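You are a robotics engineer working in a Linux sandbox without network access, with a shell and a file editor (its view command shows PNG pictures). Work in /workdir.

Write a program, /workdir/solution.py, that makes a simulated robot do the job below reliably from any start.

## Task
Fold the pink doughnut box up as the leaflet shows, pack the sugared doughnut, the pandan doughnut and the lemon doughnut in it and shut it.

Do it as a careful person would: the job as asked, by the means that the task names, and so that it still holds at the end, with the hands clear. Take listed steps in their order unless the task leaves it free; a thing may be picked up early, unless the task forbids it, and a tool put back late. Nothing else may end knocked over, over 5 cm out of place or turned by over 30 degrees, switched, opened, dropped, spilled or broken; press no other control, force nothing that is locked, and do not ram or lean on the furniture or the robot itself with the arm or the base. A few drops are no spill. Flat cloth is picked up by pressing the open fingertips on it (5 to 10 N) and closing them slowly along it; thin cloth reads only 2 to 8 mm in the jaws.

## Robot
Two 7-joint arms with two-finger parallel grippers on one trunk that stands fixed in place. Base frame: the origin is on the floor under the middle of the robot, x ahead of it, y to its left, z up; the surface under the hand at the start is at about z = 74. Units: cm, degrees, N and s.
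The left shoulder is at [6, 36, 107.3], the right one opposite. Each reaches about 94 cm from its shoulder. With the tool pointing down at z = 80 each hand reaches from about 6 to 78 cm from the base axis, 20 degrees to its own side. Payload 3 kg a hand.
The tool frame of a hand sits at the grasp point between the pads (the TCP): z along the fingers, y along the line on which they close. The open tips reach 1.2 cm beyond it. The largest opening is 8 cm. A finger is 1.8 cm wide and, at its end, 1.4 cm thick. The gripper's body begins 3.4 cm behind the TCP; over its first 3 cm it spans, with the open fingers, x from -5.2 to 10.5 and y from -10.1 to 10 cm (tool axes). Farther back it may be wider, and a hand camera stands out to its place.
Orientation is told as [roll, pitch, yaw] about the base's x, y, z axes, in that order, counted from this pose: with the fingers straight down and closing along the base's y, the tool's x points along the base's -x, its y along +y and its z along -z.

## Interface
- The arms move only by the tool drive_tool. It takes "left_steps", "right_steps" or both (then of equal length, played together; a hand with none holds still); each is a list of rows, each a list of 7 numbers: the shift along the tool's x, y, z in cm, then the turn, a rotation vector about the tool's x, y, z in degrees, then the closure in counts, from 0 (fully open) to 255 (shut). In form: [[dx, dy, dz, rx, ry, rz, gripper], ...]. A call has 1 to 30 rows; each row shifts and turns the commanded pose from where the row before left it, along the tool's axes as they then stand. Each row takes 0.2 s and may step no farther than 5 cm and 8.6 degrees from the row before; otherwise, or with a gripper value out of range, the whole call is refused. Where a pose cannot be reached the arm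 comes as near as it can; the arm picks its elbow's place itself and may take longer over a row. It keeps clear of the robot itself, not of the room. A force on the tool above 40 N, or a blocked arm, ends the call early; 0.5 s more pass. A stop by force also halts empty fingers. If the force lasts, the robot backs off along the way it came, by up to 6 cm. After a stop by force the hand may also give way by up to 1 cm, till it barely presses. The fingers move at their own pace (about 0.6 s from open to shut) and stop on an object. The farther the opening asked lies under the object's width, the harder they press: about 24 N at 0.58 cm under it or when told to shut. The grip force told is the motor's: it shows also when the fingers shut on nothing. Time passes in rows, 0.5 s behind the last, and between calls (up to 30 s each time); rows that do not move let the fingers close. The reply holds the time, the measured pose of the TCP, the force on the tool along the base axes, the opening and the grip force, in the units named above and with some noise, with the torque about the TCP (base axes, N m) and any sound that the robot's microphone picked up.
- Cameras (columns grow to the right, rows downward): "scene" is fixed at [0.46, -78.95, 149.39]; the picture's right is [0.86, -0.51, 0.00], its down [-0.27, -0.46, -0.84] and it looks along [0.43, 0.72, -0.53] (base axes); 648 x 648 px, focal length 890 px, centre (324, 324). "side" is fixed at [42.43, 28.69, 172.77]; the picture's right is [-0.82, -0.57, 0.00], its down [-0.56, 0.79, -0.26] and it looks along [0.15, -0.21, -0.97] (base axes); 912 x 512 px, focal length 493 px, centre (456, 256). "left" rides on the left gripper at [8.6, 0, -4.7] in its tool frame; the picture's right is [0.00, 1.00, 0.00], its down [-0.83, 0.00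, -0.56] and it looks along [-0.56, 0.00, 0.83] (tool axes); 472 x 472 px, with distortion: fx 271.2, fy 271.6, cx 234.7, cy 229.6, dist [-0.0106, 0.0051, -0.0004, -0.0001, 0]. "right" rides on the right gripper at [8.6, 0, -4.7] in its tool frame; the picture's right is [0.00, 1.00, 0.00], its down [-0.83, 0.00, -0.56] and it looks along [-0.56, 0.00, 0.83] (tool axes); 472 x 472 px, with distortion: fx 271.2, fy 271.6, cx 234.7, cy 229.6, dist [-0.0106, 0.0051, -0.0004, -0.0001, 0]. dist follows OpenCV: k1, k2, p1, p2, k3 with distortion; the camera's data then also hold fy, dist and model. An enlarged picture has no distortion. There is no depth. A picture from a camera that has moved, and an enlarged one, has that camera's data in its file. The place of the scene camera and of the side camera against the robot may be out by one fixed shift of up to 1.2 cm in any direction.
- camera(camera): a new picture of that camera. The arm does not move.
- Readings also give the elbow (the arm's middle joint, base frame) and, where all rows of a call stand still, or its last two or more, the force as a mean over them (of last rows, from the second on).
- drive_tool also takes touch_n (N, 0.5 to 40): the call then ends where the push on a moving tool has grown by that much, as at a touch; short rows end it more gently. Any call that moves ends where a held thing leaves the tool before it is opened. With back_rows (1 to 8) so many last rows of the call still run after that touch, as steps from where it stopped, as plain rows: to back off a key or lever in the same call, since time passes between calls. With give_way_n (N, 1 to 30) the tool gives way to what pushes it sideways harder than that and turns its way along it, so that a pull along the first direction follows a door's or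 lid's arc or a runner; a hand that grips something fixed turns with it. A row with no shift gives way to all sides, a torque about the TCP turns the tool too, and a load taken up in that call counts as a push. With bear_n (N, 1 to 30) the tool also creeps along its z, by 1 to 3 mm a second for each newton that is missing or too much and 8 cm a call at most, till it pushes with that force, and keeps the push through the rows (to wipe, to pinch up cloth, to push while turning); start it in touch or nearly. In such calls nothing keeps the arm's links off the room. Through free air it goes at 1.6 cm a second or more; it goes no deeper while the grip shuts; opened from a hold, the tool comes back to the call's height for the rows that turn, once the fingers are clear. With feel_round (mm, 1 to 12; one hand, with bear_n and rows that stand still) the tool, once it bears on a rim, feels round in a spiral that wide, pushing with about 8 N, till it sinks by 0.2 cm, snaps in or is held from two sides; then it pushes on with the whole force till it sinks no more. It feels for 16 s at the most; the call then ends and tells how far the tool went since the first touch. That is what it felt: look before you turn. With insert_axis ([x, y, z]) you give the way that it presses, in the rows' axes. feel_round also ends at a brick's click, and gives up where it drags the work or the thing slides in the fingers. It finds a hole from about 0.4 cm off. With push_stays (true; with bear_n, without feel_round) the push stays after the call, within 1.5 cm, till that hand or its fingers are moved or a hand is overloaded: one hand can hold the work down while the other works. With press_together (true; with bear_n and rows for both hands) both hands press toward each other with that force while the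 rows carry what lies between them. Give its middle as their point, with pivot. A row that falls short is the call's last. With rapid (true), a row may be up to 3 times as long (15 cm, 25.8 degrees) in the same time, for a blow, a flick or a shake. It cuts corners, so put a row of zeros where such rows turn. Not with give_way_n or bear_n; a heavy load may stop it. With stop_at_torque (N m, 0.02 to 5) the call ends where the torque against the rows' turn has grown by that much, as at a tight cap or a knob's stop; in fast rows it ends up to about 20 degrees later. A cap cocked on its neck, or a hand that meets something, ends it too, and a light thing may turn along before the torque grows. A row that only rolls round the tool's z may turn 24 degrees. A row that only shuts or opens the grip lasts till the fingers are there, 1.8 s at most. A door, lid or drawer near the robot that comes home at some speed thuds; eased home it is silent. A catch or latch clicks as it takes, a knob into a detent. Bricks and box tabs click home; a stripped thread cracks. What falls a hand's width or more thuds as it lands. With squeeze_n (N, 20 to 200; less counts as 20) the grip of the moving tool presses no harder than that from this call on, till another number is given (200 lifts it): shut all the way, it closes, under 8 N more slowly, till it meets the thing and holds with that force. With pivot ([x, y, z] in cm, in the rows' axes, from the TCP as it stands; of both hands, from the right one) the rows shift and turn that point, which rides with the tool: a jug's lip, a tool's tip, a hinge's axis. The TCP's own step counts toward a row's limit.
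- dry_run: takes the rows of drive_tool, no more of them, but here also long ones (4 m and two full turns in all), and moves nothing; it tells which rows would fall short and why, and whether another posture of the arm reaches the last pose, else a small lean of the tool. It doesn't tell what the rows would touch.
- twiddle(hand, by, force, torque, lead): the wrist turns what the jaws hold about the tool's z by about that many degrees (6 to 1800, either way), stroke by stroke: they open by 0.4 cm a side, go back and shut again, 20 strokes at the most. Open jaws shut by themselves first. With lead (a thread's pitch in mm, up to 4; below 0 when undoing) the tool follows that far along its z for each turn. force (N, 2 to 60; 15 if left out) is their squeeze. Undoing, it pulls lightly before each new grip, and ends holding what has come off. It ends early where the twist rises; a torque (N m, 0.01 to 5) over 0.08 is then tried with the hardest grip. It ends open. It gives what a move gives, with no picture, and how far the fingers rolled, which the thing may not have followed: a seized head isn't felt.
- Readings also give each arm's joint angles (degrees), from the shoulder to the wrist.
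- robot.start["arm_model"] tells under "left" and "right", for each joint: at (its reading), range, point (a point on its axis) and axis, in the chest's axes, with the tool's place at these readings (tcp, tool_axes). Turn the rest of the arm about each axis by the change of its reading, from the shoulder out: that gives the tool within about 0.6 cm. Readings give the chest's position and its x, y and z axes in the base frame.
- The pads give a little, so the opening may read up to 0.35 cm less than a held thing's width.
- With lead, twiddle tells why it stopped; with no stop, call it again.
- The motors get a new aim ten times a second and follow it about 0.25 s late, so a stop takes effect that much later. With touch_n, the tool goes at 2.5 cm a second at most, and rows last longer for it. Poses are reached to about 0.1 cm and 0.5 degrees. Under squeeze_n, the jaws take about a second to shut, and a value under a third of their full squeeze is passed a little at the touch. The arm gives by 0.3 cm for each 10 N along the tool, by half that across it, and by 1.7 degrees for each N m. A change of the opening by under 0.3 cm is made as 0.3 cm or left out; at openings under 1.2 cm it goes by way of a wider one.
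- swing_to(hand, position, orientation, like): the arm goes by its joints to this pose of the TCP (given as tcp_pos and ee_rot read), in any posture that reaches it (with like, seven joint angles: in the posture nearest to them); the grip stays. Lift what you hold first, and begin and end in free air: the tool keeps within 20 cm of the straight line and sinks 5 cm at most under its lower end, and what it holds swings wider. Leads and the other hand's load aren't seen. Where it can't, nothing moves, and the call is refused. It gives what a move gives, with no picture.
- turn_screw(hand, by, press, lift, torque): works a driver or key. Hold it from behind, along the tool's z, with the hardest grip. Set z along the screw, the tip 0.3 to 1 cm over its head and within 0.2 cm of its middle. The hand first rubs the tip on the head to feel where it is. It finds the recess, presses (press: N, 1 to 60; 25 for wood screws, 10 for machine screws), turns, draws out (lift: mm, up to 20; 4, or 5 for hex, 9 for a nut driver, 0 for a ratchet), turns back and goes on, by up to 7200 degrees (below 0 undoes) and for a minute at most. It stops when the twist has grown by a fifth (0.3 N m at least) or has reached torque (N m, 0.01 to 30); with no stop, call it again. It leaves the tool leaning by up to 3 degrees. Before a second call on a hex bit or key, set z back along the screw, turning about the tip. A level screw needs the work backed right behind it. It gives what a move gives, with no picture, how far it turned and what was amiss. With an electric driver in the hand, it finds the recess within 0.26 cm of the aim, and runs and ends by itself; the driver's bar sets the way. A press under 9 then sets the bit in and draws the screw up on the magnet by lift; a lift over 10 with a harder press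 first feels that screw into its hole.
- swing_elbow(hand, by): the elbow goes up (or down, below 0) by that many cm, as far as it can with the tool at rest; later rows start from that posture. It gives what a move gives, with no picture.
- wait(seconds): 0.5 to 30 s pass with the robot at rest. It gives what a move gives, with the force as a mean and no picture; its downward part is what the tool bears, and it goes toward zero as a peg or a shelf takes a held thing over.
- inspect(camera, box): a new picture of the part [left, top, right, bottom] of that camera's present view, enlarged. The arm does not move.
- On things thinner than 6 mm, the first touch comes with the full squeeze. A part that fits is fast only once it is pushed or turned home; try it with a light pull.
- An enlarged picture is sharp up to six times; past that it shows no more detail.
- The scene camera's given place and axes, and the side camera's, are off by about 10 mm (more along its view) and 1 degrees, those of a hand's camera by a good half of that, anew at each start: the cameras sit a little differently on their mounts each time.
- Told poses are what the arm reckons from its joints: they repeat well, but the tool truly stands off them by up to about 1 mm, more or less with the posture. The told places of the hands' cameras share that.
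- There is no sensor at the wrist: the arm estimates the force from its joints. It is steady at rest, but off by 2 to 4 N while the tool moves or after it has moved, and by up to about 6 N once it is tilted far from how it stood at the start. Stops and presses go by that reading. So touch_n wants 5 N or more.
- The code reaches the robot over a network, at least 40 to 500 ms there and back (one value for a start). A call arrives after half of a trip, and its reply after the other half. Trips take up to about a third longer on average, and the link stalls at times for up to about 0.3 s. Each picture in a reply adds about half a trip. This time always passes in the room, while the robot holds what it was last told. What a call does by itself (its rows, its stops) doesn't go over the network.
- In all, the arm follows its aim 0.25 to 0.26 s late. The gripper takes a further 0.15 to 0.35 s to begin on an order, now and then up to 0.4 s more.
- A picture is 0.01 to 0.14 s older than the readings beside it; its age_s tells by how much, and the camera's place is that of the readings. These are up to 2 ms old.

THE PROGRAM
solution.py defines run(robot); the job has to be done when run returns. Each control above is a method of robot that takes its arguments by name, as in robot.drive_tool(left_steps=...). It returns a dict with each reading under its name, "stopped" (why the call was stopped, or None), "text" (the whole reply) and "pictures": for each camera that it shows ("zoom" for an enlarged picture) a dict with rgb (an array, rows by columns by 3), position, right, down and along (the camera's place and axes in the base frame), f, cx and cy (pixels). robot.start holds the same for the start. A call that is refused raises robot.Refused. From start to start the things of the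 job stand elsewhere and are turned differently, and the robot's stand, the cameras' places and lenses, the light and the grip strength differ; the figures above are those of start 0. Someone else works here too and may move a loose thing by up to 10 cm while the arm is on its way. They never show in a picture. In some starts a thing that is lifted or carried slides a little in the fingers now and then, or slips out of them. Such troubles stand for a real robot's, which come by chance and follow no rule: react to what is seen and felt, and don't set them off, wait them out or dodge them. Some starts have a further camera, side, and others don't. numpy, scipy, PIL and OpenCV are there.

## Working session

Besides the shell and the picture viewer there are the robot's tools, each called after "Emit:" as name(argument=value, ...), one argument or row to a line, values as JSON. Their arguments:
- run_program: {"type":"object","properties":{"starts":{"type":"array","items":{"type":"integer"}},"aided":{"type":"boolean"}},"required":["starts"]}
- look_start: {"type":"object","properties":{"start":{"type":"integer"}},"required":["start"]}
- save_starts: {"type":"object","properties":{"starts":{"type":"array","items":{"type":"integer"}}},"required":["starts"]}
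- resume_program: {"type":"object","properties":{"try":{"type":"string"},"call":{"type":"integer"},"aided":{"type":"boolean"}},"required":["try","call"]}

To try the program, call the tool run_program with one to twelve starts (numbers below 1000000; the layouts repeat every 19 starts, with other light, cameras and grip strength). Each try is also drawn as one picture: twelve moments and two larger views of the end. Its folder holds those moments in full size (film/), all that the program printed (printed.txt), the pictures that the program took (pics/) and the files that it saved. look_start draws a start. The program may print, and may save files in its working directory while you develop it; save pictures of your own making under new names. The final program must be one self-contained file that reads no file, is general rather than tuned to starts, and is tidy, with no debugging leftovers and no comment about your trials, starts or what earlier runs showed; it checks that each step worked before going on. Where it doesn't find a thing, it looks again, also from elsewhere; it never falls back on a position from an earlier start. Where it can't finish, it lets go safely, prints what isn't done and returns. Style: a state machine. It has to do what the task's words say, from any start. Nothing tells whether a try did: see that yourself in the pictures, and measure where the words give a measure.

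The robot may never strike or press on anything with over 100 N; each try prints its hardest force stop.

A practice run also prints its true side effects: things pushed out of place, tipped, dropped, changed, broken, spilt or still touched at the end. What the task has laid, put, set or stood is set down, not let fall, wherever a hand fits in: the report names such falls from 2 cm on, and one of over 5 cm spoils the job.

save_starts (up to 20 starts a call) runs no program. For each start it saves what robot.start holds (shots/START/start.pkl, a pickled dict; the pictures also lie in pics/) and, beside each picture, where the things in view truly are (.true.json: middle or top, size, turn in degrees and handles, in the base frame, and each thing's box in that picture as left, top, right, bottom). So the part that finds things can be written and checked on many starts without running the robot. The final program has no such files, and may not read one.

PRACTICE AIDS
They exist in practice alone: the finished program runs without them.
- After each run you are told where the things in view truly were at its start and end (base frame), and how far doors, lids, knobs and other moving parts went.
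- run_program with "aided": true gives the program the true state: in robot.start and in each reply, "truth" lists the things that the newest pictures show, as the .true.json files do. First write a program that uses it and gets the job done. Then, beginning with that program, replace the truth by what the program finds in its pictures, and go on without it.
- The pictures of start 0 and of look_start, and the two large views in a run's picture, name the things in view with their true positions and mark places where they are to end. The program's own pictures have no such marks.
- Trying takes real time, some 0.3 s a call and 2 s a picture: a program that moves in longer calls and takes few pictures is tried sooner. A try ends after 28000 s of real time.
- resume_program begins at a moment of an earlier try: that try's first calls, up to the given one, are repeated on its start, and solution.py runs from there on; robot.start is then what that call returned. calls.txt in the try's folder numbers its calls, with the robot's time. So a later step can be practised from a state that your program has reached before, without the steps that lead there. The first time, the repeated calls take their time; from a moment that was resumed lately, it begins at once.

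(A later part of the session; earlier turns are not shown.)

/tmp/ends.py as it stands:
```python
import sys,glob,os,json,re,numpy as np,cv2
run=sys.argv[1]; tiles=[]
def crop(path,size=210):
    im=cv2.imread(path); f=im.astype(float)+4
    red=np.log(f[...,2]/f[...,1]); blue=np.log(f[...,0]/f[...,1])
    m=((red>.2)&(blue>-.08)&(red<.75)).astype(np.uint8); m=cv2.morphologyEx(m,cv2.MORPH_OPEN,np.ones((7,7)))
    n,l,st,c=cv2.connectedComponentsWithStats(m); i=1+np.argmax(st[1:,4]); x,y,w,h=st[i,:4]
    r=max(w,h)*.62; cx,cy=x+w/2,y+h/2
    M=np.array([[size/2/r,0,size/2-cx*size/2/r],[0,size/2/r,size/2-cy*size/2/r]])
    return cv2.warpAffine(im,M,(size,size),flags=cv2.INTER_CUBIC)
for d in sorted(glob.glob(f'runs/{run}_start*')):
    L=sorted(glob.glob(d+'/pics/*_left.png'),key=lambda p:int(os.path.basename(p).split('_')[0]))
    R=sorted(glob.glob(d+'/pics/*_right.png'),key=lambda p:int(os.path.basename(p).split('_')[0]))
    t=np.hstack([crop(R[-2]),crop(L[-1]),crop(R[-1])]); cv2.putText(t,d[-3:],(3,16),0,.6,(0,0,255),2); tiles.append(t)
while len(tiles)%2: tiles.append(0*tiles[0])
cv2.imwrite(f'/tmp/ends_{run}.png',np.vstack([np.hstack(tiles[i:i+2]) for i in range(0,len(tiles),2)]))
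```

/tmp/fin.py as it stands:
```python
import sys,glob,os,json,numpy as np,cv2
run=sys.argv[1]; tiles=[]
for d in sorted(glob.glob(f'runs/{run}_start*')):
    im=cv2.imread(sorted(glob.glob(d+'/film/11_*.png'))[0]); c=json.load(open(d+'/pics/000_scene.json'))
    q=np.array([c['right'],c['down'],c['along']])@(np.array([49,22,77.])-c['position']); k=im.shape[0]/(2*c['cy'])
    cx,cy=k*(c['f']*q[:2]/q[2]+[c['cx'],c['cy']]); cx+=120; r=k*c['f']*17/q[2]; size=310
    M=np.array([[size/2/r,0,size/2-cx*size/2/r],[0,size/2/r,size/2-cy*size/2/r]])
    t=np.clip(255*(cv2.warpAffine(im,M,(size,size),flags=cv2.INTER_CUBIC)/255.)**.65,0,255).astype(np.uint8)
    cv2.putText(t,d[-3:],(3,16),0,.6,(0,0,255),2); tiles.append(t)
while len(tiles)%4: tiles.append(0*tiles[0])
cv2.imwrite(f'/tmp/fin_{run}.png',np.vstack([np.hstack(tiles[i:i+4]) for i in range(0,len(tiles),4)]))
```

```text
truly, parts that move: pink doughnut box left back ear turns from 90 (shut) to 0 (open) degrees: 0 at the start, -23.5 to 130.9 on the way, 89.5 at the end; pink doughnut box back wall turns from 90 (shut) to 0 (open) degrees: -0 at the start, -0 to 146.1 on the way, 91.2 at the end; pink doughnut box left outer wall turns from 90 (shut) to 0 (open) degrees: -0 at the start, -0 to 90.4 on the way, 89.6 at the end; pink doughnut box left wall top turns from 90 (shut) to 0 (open) degrees: 0 at the start, 0 to 99.4 on the way, 88 at the end; pink doughnut box left lid wing turns from 90 (shut) to 0 (open) degrees: 0 at the start, -0.2 to 171.1 on the way, 89.1 at the end; pink doughnut box lid turns from 90 (shut) to 0 (open) degrees: -0 at the start, -70.2 to 91.2 on the way, 91.2 at the end; pink doughnut box left inner wall turns from 90 (shut) to 0 (open) degrees: 0 at the start, 0 to 111 on the way,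 91.3 at the end; pink doughnut box left front ear turns from 90 (shut) to 0 (open) degrees: -0 at the start, -20.1 to 156.8 on the way, 89.5 at the end
The box is folded, packed and shut.

start 401: the program ran to its end; ended at 1138 s after 451 calls; force stops 0; side effects: none; picture: runs/086_start401/film.png
truly, at the start (base frame, cm): pink doughnut box middle [40.0, 4.5, 74.1], turned -85.0 degrees; sugared doughnut middle [48.2, -31.3, 76.3], turned -24.0 degrees; pink doughnut box inside top [40.4, 4.6, 74.3], turned -85.0 degrees; pandan doughnut middle [51.9, -23.3, 76.3], turned -24.0 degrees; lemon doughnut middle [55.5, -15.2, 76.3], turned -24.0 degrees; pink doughnut box left lid wing middle [56.4, 18.3, 74.1], turned to 0.0 degrees (shut 90.0, open 0.0); pink doughnut box lid middle [57.6, 6.2, 74.1], turned to -0.0 degrees (shut 90.0, open 0.0); pink doughnut box left back ear middle [47.5, 18.3, 74.1], turned to 0.0 degrees (shut 90.0, open 0.0); pink doughnut box tuck flap middle [65.9, 7.0, 74.1], turned to -0.0 degrees (shut 90.0, open 0.0); pink doughnut box back wall middle [48.9, 5.4, 74.1], turned to -0.0 degrees (shut 90.0, open 0.0); pink doughnut box left outer wall middle [38.6, 18.6, 74.1], turned to -0.0 degrees (shut 90.0, open 0.0); serving board middle [51.9, -23.3, 74.6], turned -24.0 degrees; pink doughnut box right lid wing middle [58.7, -5.8, 74.1], turned to 0.0 degrees (shut 90.0, open 0.0); pink doughnut box left wall top middle [38.3, 22.1, 74.1], turned to 0.0 degrees (shut 90.0, open 0.0); leaflet middle [86.6, 18.7, 87.3], turned -93.0 degrees; pink doughnut box left inner wall middle [38.0, 25.7, 74.1], turned to 0.0 degrees (shut 90.0, open 0.0)
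truly, at the end (base frame, cm): pink doughnut box middle [50.5, 20.1, 74.1], turned -89.0 degrees; sugared doughnut middle [52.0, 19.9, 75.4], turned -27.0 degrees; pandan doughnut middle [48.3, 24.3, 75.4], turned -26.0 degrees; lemon doughnut middle [48.5, 15.8, 75.4], turned -26.0 degrees; pink doughnut box left wall top middle [50.3, 30.6, 80.7], turned to 81.4 degrees (shut 90.0, open 0.0); pink doughnut box right wall top middle [50.6, 9.5, 80.7], turned to 82.3 degrees (shut 90.0, open 0.0); pink doughnut box left lid wing middle [50.4, 29.7, 78.1], turned to 92.2 degrees (shut 90.0, open 0.0); pink doughnut box left front ear middle [47.2, 30.5, 77.3], turned to 89.5 degrees (shut 90.0, open 0.0); pink doughnut box right front ear middle [47.4, 9.5, 77.3], turned to 89.5 degrees (shut 90.0, open 0.0); pink doughnut box right lid wing middle [50.7, 10.4, 78.1], turned to 91.3 degrees (shut 90.0, open 0.0); pink doughnut box left outer wall middle [50.3, 30.9, 77.4], turned to 89.6 degrees (shut 90.0, open 0.0); pink doughnut box left inner wall middle [50.3, 30.2, 77.6], turned to 97.9 degrees (shut 90.0, open 0.0); pink doughnut box right outer wall middle [50.6, 9.2, 77.4], turned to 89.6 degrees (shut 90.0, open 0.0); pink doughnut box right inner wall middle [50.6, 9.9, 77.5], turned to 97.0 degrees (shut 90.0, open 0.0); pink doughnut box left back ear middle [53.4, 30.6, 77.2], turned to 89.5 degrees (shut 90.0, open 0.0); pink doughnut box right back ear middle [53.7, 9.6, 77.2], turned to 89.5 degrees (shut 90.0, open 0.0)
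truly, parts that move: pink doughnut box left lid wing turns from 90 (shut) to 0 (open) degrees: 0 at the start, -0.1 to 154.2 on the way, 92.2 at the end; pink doughnut box lid turns from 90 (shut) to 0 (open) degrees: -0 at the start, -71.5 to 90.6 on the way, 90.5 at the end; pink doughnut box left back ear turns from 90 (shut) to 0 (open) degrees: 0 at the start, -25.7 to 129.3 on the way, 89.5 at the end; pink doughnut box tuck flap turns from 90 (shut) to 0 (open) degrees: -0 at the start, -1.6 to 126.9 on the way, 89.2 at the end; pink doughnut box back wall turns from 90 (shut) to 0 (open) degrees: -0 at the start, -0 to 146.8 on the way, 91.2 at the end; pink doughnut box left outer wall turns from 90 (shut) to 0 (open) degrees: -0 at the start, -0 to 90.4 on the way, 89.6 at the end; pink doughnut box right lid wing turns from 90 (shut) to 0 (open) degrees: 0 at the start, 0 to 153 on the way, 91.3 at the end; pink doughnut box left wall top turns from 90 (shut) to 0 (open) degrees: 0 at the start, 0 to 99 on the way, 81.4 at the end
front_wall: a pose is out of reach
The box is folded, packed and shut.

start 402: the program ran to its end; ended at 1080 s after 406 calls; force stops 0; side effects: none; picture: runs/086_start402/film.png
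truly, at the start (base frame, cm): pink doughnut box middle [46.8, 15.1, 74.1], turned -56.0 degrees; sugared doughnut middle [38.3, -23.2, 76.3], turned -63.0 degrees; pink doughnut box inside top [47.2, 15.3, 74.3], turned -56.0 degrees; pandan doughnut middle [46.1, -19.2, 76.3], turned -63.0 degrees; lemon doughnut middle [53.9, -15.2, 76.3], turned -63.0 degrees; pink doughnut box lid middle [61.4, 25.0, 74.1], turned to -0.0 degrees (shut 90.0, open 0.0); pink doughnut box tuck flap middle [68.4, 29.7, 74.1], turned to -0.0 degrees (shut 90.0, open 0.0); pink doughnut box left lid wing middle [54.6, 35.0, 74.1], turned to 0.0 degrees (shut 90.0, open 0.0); pink doughnut box back wall middle [54.2, 20.1, 74.1], turned to -0.0 degrees (shut 90.0, open 0.0); pink doughnut box right lid wing middle [68.2, 15.0, 74.1], turned to 0.0 degrees (shut 90.0, open 0.0); yellow t-shirt middle [72.0, -42.1, 77.6], its own corners (two of the hem, then the upper outer ends) [[80.0, -42.2, 74.2], [72.8, -43.2, 74.2], [67.3, -32.9, 74.1], [77.5, -50.5, 74.1]], the middle of its top edge [63.7, -40.8, 74.5], 19% lying open; leaflet middle [88.6, 24.8, 87.3], turned -81.0 degrees; pink doughnut box left back ear middle [46.8, 30.8, 74.1], turned to 0.0 degrees (shut 90.0, open 0.0); serving board middle [46.1, -19.2, 74.6], turned -63.0 degrees; pink doughnut box right back ear middle [61.4, 9.3, 74.1], turned to 0.0 degrees (shut 90.0, open 0.0); pink doughnut box left outer wall middle [38.9, 26.8, 74.1], turned to -0.0 degrees (shut 90.0, open 0.0)
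truly, at the end (base frame, cm): pink doughnut box middle [50.3, 20.4, 74.1], turned -89.0 degrees; sugared doughnut middle [52.0, 20.1, 75.4], turned -63.0 degrees; pink doughnut box inside top [50.7, 20.4, 74.3], turned -89.0 degrees; pandan doughnut middle [48.4, 24.6, 75.4], turned -64.0 degrees; lemon doughnut middle [48.5, 16.1, 75.4], turned -64.0 degrees; pink doughnut box left wall top middle [50.2, 31.0, 80.7], turned to 87.4 degrees (shut 90.0, open 0.0); pink doughnut box right wall top middle [50.4, 9.9, 80.7], turned to 81.8 degrees (shut 90.0, open 0.0); pink doughnut box left front ear middle [47.0, 30.9, 77.3], turned to 89.5 degrees (shut 90.0, open 0.0); pink doughnut box left lid wing middle [50.3, 30.1, 78.0], turned to 91.0 degrees (shut 90.0, open 0.0); pink doughnut box right front ear middle [47.2, 9.9, 77.3], turned to 89.5 degrees (shut 90.0, open 0.0); pink doughnut box left outer wall middle [50.2, 31.3, 77.4], turned to 89.6 degrees (shut 90.0, open 0.0); pink doughnut box right lid wing middle [50.5, 10.8, 78.0], turned to 91.0 degrees (shut 90.0, open 0.0); pink doughnut box left inner wall middle [50.2, 30.6, 77.5], turned to 91.9 degrees (shut 90.0, open 0.0); pink doughnut box right outer wall middle [50.4, 9.6, 77.4], turned to 89.6 degrees (shut 90.0, open 0.0); pink doughnut box right inner wall middle [50.4, 10.3, 77.5], turned to 97.5 degrees (shut 90.0, open 0.0); pink doughnut box left back ear middle [53.2, 31.0, 77.2], turned to 89.5 degrees (shut 90.0, open 0.0)
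truly, parts that move: pink doughnut box lid turns from 90 (shut) to 0 (open) degrees: -0 at the start, -71.3 to 91.2 on the way, 91.2 at the end; pink doughnut box tuck flap turns from 90 (shut) to 0 (open) degrees: -0 at the start, -1.8 to 126.3 on the way, 88.5 at the end; pink doughnut box left lid wing turns from 90 (shut) to 0 (open) degrees: 0 at the start, -0.1 to 152.3 on the way, 91 at the end; pink doughnut box back wall turns from 90 (shut) to 0 (open) degrees: -0 at the start, -0 to 147.3 on the way, 91.2 at the end; pink doughnut box right lid wing turns from 90 (shut) to 0 (open) degrees: 0 at the start, 0 to 152.6 on the way, 91 at the end; pink doughnut box left back ear turns from 90 (shut) to 0 (open) degrees: 0 at the start, -27.3 to 139.5 on the way, 89.5 at the end; pink doughnut box right back ear turns from 90 (shut) to 0 (open) degrees: 0 at the start, -27.3 to 127.5 on the way, 89.5 at the end; pink doughnut box left outer wall turns from 90 (shut) to 0 (open) degrees: -0 at the start, -0 to 90.4 on the way, 89.6 at the end
The box is folded, packed and shut.

start 403: the program ran to its end; ended at 1125 s after 430 calls; force stops 0; side effects: none; picture: runs/086_start403/film.png
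truly, at the start (base frame, cm): pink doughnut box middle [41.5, 20.3, 74.1], turned -73.0 degrees; sugared doughnut middle [37.2, -8.0, 76.3], turned -122.0 degrees; pink doughnut box inside top [41.9, 20.4, 74.3], turned -73.0 degrees; pandan doughnut middle [44.7, -12.6, 76.3], turned -122.0 degrees; lemon doughnut middle [52.2, -17.3, 76.3], turned -122.0 degrees; serving board middle [44.7, -12.6, 74.6], turned -122.0 degrees; yellow t-shirt middle [72.0, -32.1, 77.6], its own corners (two of the hem, then the upper outer ends) [[80.0, -32.2, 74.2], [72.7, -33.2, 74.2], [67.3, -22.9, 74.1], [77.5, -40.5, 74.1]], the middle of its top edge [63.7, -30.8, 74.5], 19% lying open; pink doughnut box left back ear middle [46.1, 35.3, 74.1], turned to 0.0 degrees (shut 90.0, open 0.0); pink doughnut box back wall middle [50.1, 22.9, 74.1], turned to -0.0 degrees (shut 90.0, open 0.0); pink doughnut box left lid wing middle [54.9, 37.0, 74.1], turned to 0.0 degrees (shut 90.0, open 0.0); pink doughnut box right inner wall middle [47.7, 0.0, 74.1], turned to 0.0 degrees (shut 90.0, open 0.0); pink doughnut box lid middle [58.4, 25.4, 74.1], turned to -0.0 degrees (shut 90.0, open 0.0); pink doughnut box left outer wall middle [37.4, 33.8, 74.1], turned to -0.0 degrees (shut 90.0, open 0.0); pink doughnut box left wall top middle [36.4, 37.2, 74.1], turned to 0.0 degrees (shut 90.0, open 0.0); pink doughnut box left inner wall middle [35.4, 40.6, 74.1], turned to 0.0 degrees (shut 90.0, open 0.0); pink doughnut box right wall top middle [46.7, 3.4, 74.1], turned to 0.0 degrees (shut 90.0, open 0.0)
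truly, at the end (base frame, cm): pink doughnut box middle [50.4, 20.1, 74.1], turned -90.0 degrees; sugared doughnut middle [51.9, 20.1, 75.4], turned -122.0 degrees; pink doughnut box inside top [50.8, 20.1, 74.3], turned -90.0 degrees; pandan doughnut middle [48.4, 24.3, 75.4], turned -121.0 degrees; lemon doughnut middle [48.5, 15.9, 75.4], turned -122.0 degrees; pink doughnut box left wall top middle [50.4, 30.6, 80.7], turned to 81.1 degrees (shut 90.0, open 0.0); pink doughnut box right wall top middle [50.4, 9.6, 80.7], turned to 81.1 degrees (shut 90.0, open 0.0); pink doughnut box right front ear middle [47.2, 9.6, 77.3], turned to 89.5 degrees (shut 90.0, open 0.0); pink doughnut box left front ear middle [47.2, 30.6, 77.3], turned to 89.5 degrees (shut 90.0, open 0.0); pink doughnut box left lid wing middle [50.5, 29.7, 78.0], turned to 91.7 degrees (shut 90.0, open 0.0); pink doughnut box right lid wing middle [50.5, 10.4, 78.0], turned to 91.3 degrees (shut 90.0, open 0.0); pink doughnut box left outer wall middle [50.4, 30.9, 77.4], turned to 89.6 degrees (shut 90.0, open 0.0); pink doughnut box right outer wall middle [50.4, 9.2, 77.4], turned to 89.6 degrees (shut 90.0, open 0.0); pink doughnut box left inner wall middle [50.4, 30.2, 77.6], turned to 98.2 degrees (shut 90.0, open 0.0); pink doughnut box right inner wall middle [50.4, 10.0, 77.6], turned to 98.2 degrees (shut 90.0, open 0.0); pink doughnut box left back ear middle [53.5, 30.6, 77.2], turned to 89.5 degrees (shut 90.0, open 0.0)
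truly, parts that move: pink doughnut box left back ear turns from 90 (shut) to 0 (open) degrees: 0 at the start, -23 to 139.3 on the way, 89.5 at the end; pink doughnut box back wall turns from 90 (shut) to 0 (open) degrees: -0 at the start, -0 to 145.9 on the way, 91.2 at the end; pink doughnut box left lid wing turns from 90 (shut) to 0 (open) degrees: 0 at the start, 0 to 155.9 on the way, 91.7 at the end; pink doughnut box right inner wall turns from 90 (shut) to 0 (open) degrees: 0 at the start, 0 to 108.1 on the way, 98.2 at the end; pink doughnut box lid turns from 90 (shut) to 0 (open) degrees: -0 at the start, -70.3 to 91.2 on the way, 91.2 at the end; pink doughnut box left outer wall turns from 90 (shut) to 0 (open) degrees: -0 at the start, -0 to 90.4 on the way, 89.6 at the end; pink doughnut box left wall top turns from 90 (shut) to 0 (open) degrees: 0 at the start, 0 to 99.3 on the way, 81.1 at the end; pink doughnut box left inner wall turns from 90 (shut) to 0 (open) degrees: 0 at the start, 0 to 108.9 on the way, 98.2 at the end
The box is folded, packed and shut.

start 408: the program ran to its end; ended at 1367 s after 543 calls; force stops 2, the hardest at 41 N; side effects: none; picture: runs/086_start408/film.png
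truly, at the start (base frame, cm): pink doughnut box middle [59.2, 24.7, 74.1], turned -126.0 degrees; sugared doughnut middle [70.5, -20.0, 76.3], turned 60.0 degrees; pink doughnut box inside top [59.5, 24.5, 74.3], turned -126.0 degrees; pandan doughnut middle [62.9, -15.5, 76.3], turned 60.0 degrees; lemon doughnut middle [55.4, -11.1, 76.3], turned 60.0 degrees; pink doughnut box front wall middle [52.0, 29.9, 74.1], turned to 0.0 degrees (shut 90.0, open 0.0); pink doughnut box right front ear middle [44.5, 19.3, 74.1], turned to -0.0 degrees (shut 90.0, open 0.0); serving board middle [62.9, -15.5, 74.6], turned 60.0 degrees; pink doughnut box right outer wall middle [50.9, 13.3, 74.1], turned to -0.0 degrees (shut 90.0, open 0.0); pink doughnut box right wall top middle [48.8, 10.4, 74.1], turned to 0.0 degrees (shut 90.0, open 0.0); pink doughnut box left front ear middle [59.7, 40.4, 74.1], turned to -0.0 degrees (shut 90.0, open 0.0); pink doughnut box right inner wall middle [46.8, 7.5, 74.1], turned to 0.0 degrees (shut 90.0, open 0.0); pink doughnut box back wall middle [66.4, 19.5, 74.1], turned to -0.0 degrees (shut 90.0, open 0.0); pink doughnut box right back ear middle [58.7, 9.0, 74.1], turned to 0.0 degrees (shut 90.0, open 0.0); pink doughnut box left outer wall middle [67.4, 36.1, 74.1], turned to -0.0 degrees (shut 90.0, open 0.0); pink doughnut box left wall top middle [69.5, 39.1, 74.1], turned to 0.0 degrees (shut 90.0, open 0.0)
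truly, at the end (base frame, cm): pink doughnut box middle [50.0, 20.0, 74.1], turned -90.0 degrees; sugared doughnut middle [51.6, 19.8, 75.4], turned 60.0 degrees; pandan doughnut middle [48.3, 24.0, 75.4], turned 60.0 degrees; lemon doughnut middle [48.2, 15.7, 75.4], turned 60.0 degrees; pink doughnut box left wall top middle [50.1, 30.5, 80.7], turned to 81.2 degrees (shut 90.0, open 0.0); pink doughnut box right wall top middle [50.0, 9.5, 80.7], turned to 85.7 degrees (shut 90.0, open 0.0); pink doughnut box left front ear middle [46.9, 30.5, 77.3], turned to 89.5 degrees (shut 90.0, open 0.0); pink doughnut box left lid wing middle [50.2, 29.6, 78.0], turned to 91.1 degrees (shut 90.0, open 0.0); pink doughnut box left outer wall middle [50.1, 30.8, 77.4], turned to 89.6 degrees (shut 90.0, open 0.0); pink doughnut box right lid wing middle [50.1, 10.4, 78.0], turned to 92.4 degrees (shut 90.0, open 0.0); pink doughnut box left inner wall middle [50.1, 30.1, 77.6], turned to 98.1 degrees (shut 90.0, open 0.0); pink doughnut box right outer wall middle [50.0, 9.1, 77.4], turned to 89.6 degrees (shut 90.0, open 0.0); pink doughnut box right inner wall middle [50.0, 9.8, 77.5], turned to 93.7 degrees (shut 90.0, open 0.0); pink doughnut box left back ear middle [53.2, 30.5, 77.2], turned to 89.5 degrees (shut 90.0, open 0.0); pink doughnut box right back ear middle [53.0, 9.4, 77.2], turned to 89.5 degrees (shut 90.0, open 0.0); pink doughnut box lid middle [50.0, 20.0, 80.4], turned to 91.1 degrees (shut 90.0, open 0.0)
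truly, parts that move: pink doughnut box front wall turns from 90 (shut) to 0 (open) degrees: 0 at the start, 0 to 143.9 on the way, 89.2 at the end; pink doughnut box right front ear turns from 90 (shut) to 0 (open) degrees: -0 at the start, -17 to 155.7 on the way, 89.5 at the end; pink doughnut box right outer wall turns from 90 (shut) to 0 (open) degrees: -0 at the start, -1.2 to 90.4 on the way, 89.6 at the end; pink doughnut box right wall top turns from 90 (shut) to 0 (open) degrees: 0 at the start, -0.6 to 99.4 on the way, 85.7 at the end; pink doughnut box left front ear turns from 90 (shut) to 0 (open) degrees: -0 at the start, -17 to 158.5 on the way, 89.5 at the end; pink doughnut box right inner wall turns from 90 (shut) to 0 (open) degrees: 0 at the start, 0 to 109.7 on the way, 93.7 at the end; pink doughnut box back wall turns from 90 (shut) to 0 (open) degrees: -0 at the start, -0 to 147.1 on the way, 91.2 at the end; pink doughnut box right back ear turns from 90 (shut) to 0 (open) degrees: 0 at the start, -26.5 to 139 on the way, 89.5 at the end
side_wall right: stopped in row 2 (right hand): the force on the tool passed its limit at 41 N (the readings are from after the stop); the commanded pose is now the measured one
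The box is folded, packed and shut.
```

```bash
cd /workdir; python3 /tmp/ends.py 086; python3 /tmp/fin.py 086
```

```text
(no output)
```

View /tmp/ends_086.png

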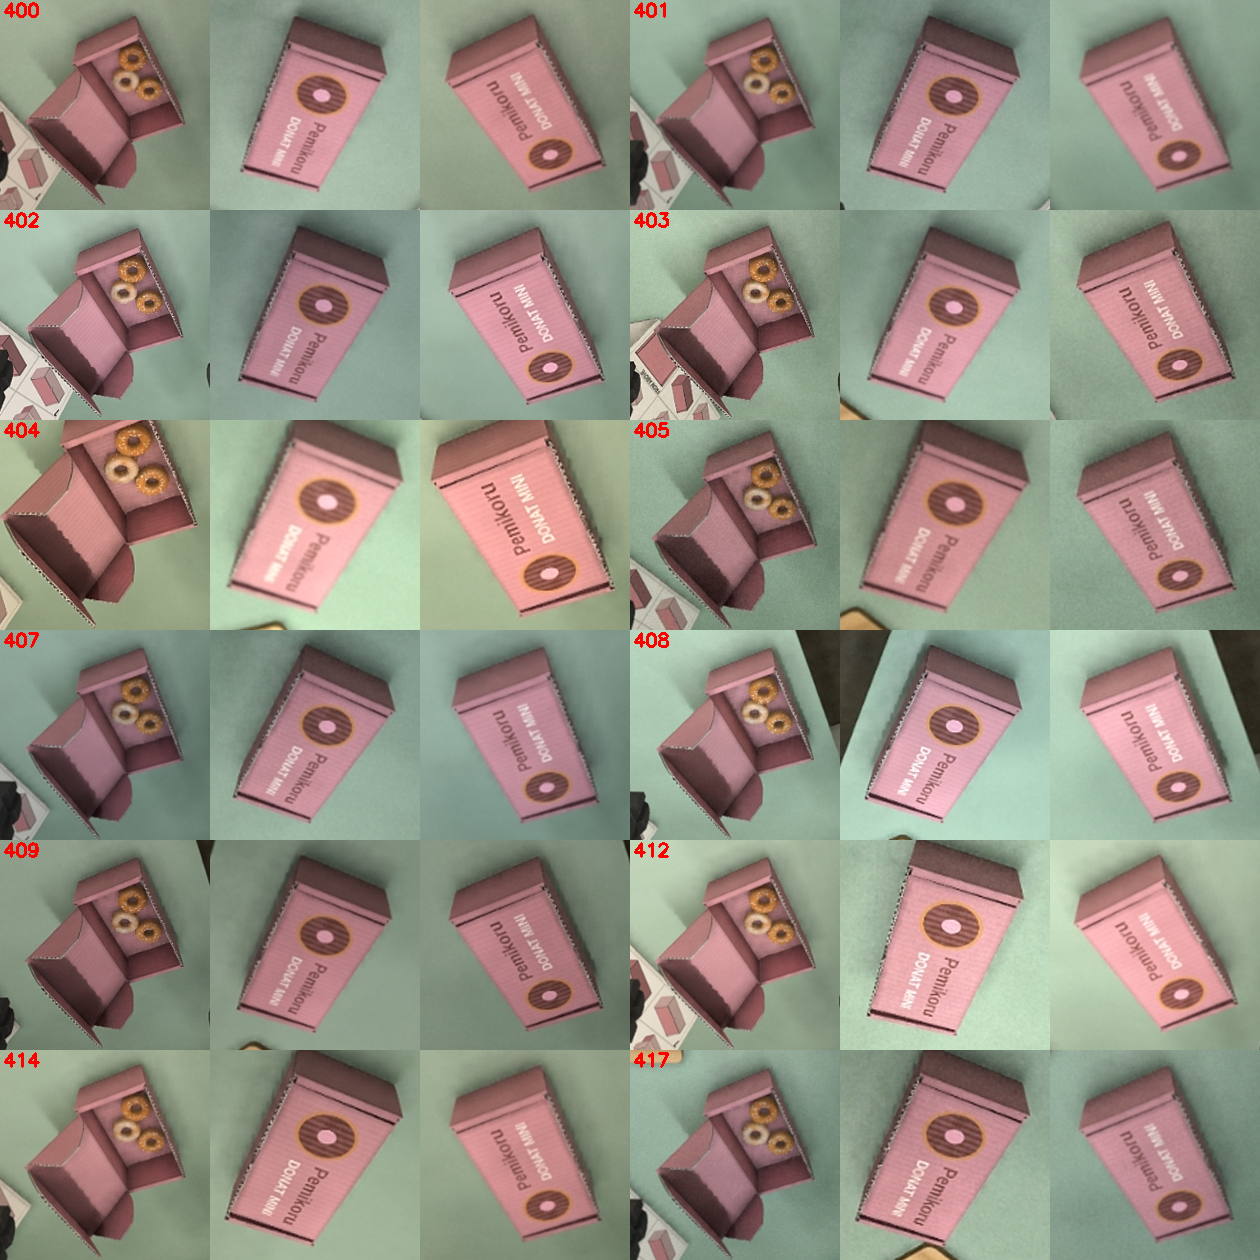

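View /tmp/fin_086.png

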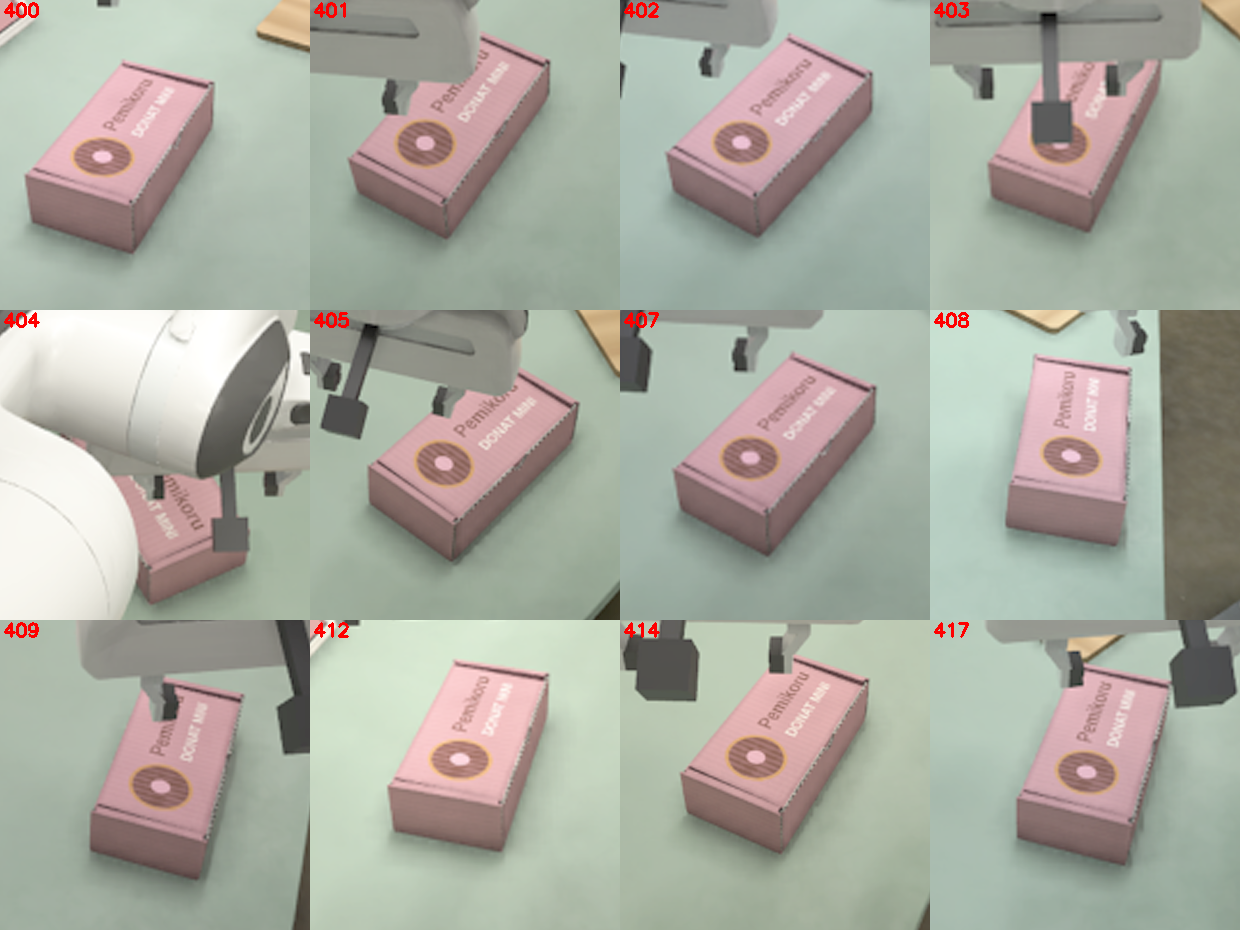

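```bash
cd /workdir; cmp solution.py runs/086_start408/solution.py && cmp solution.py runs/085_start381/solution.py && echo "same file as run"; grep -n -i -E "open\(|pickle|truth|debug|trial|log\(f|TODO|start [0-9]|imwrite" solution.py; grep -n "print(" solution.py; cat runs/08[56]_start*/printed.txt | sort | uniq -c | cut -c1-150
python3 - <<'E'
import glob,os,cv2,numpy as np
P=sorted(glob.glob('/workdir/runs/085_start384/pics/*.png'),key=lambda p:int(os.path.basename(p).split('_')[0]))[-24:-4]
T=[]
for p in P:
    t=cv2.resize(cv2.imread(p),(250,250),interpolation=cv2.INTER_AREA); cv2.putText(t,os.path.basename(p)[:-4],(3,16),0,.55,(0,0,255),2); T.append(t)
cv2.imwrite('/tmp/p384.png',np.vstack([np.hstack(T[i:i+5]) for i in range(0,20,5)]))
E
```

```text
same file as run
383:        trial = {**state, panel: angle}
384:        solid = shape(trial)
388:        return overlap(views, trial) + 40 * sharp - .15 * abs(angle - state[panel])
995:                print(f'{" ".join(state)}: {trouble}')
998:        print('The box is folded, packed and shut.')
1015:            print(f'The hands are not clear: {trouble}')
1016:        print(f'Not done: {" ".join(state)} and all that comes after it.')
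     24 The box is folded, packed and shut.
      2 front_wall: a pose is out of reach
      1 pack pandan: the pandan doughnut is not in the box
      1 raise_front: the panel "front" stands at -0 degrees
      2 raise_front: the panel "front" stands at 1 degrees
      3 side_wall left: the panel "left outer" stands at 51 degrees
      1 side_wall right: stopped in row 2 (right hand): the force on the tool passed its limit at 41 N (the readings are from after the stop); the com
      1 side_wall right: the panel "right outer" stands at 50 degrees
      1 side_wall right: the panel "right outer" stands at 51 degrees
```

View /tmp/p384.png

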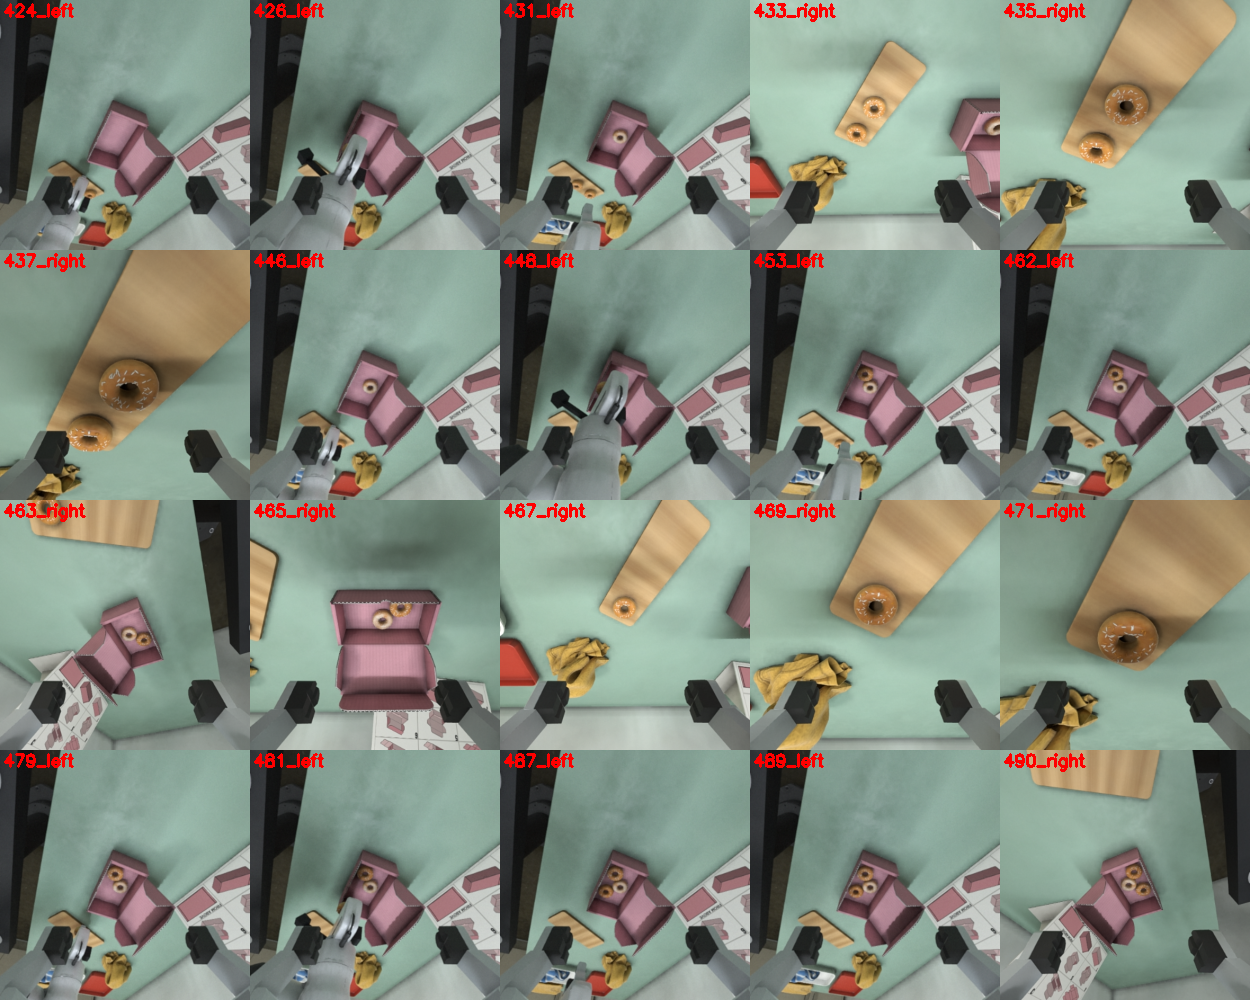

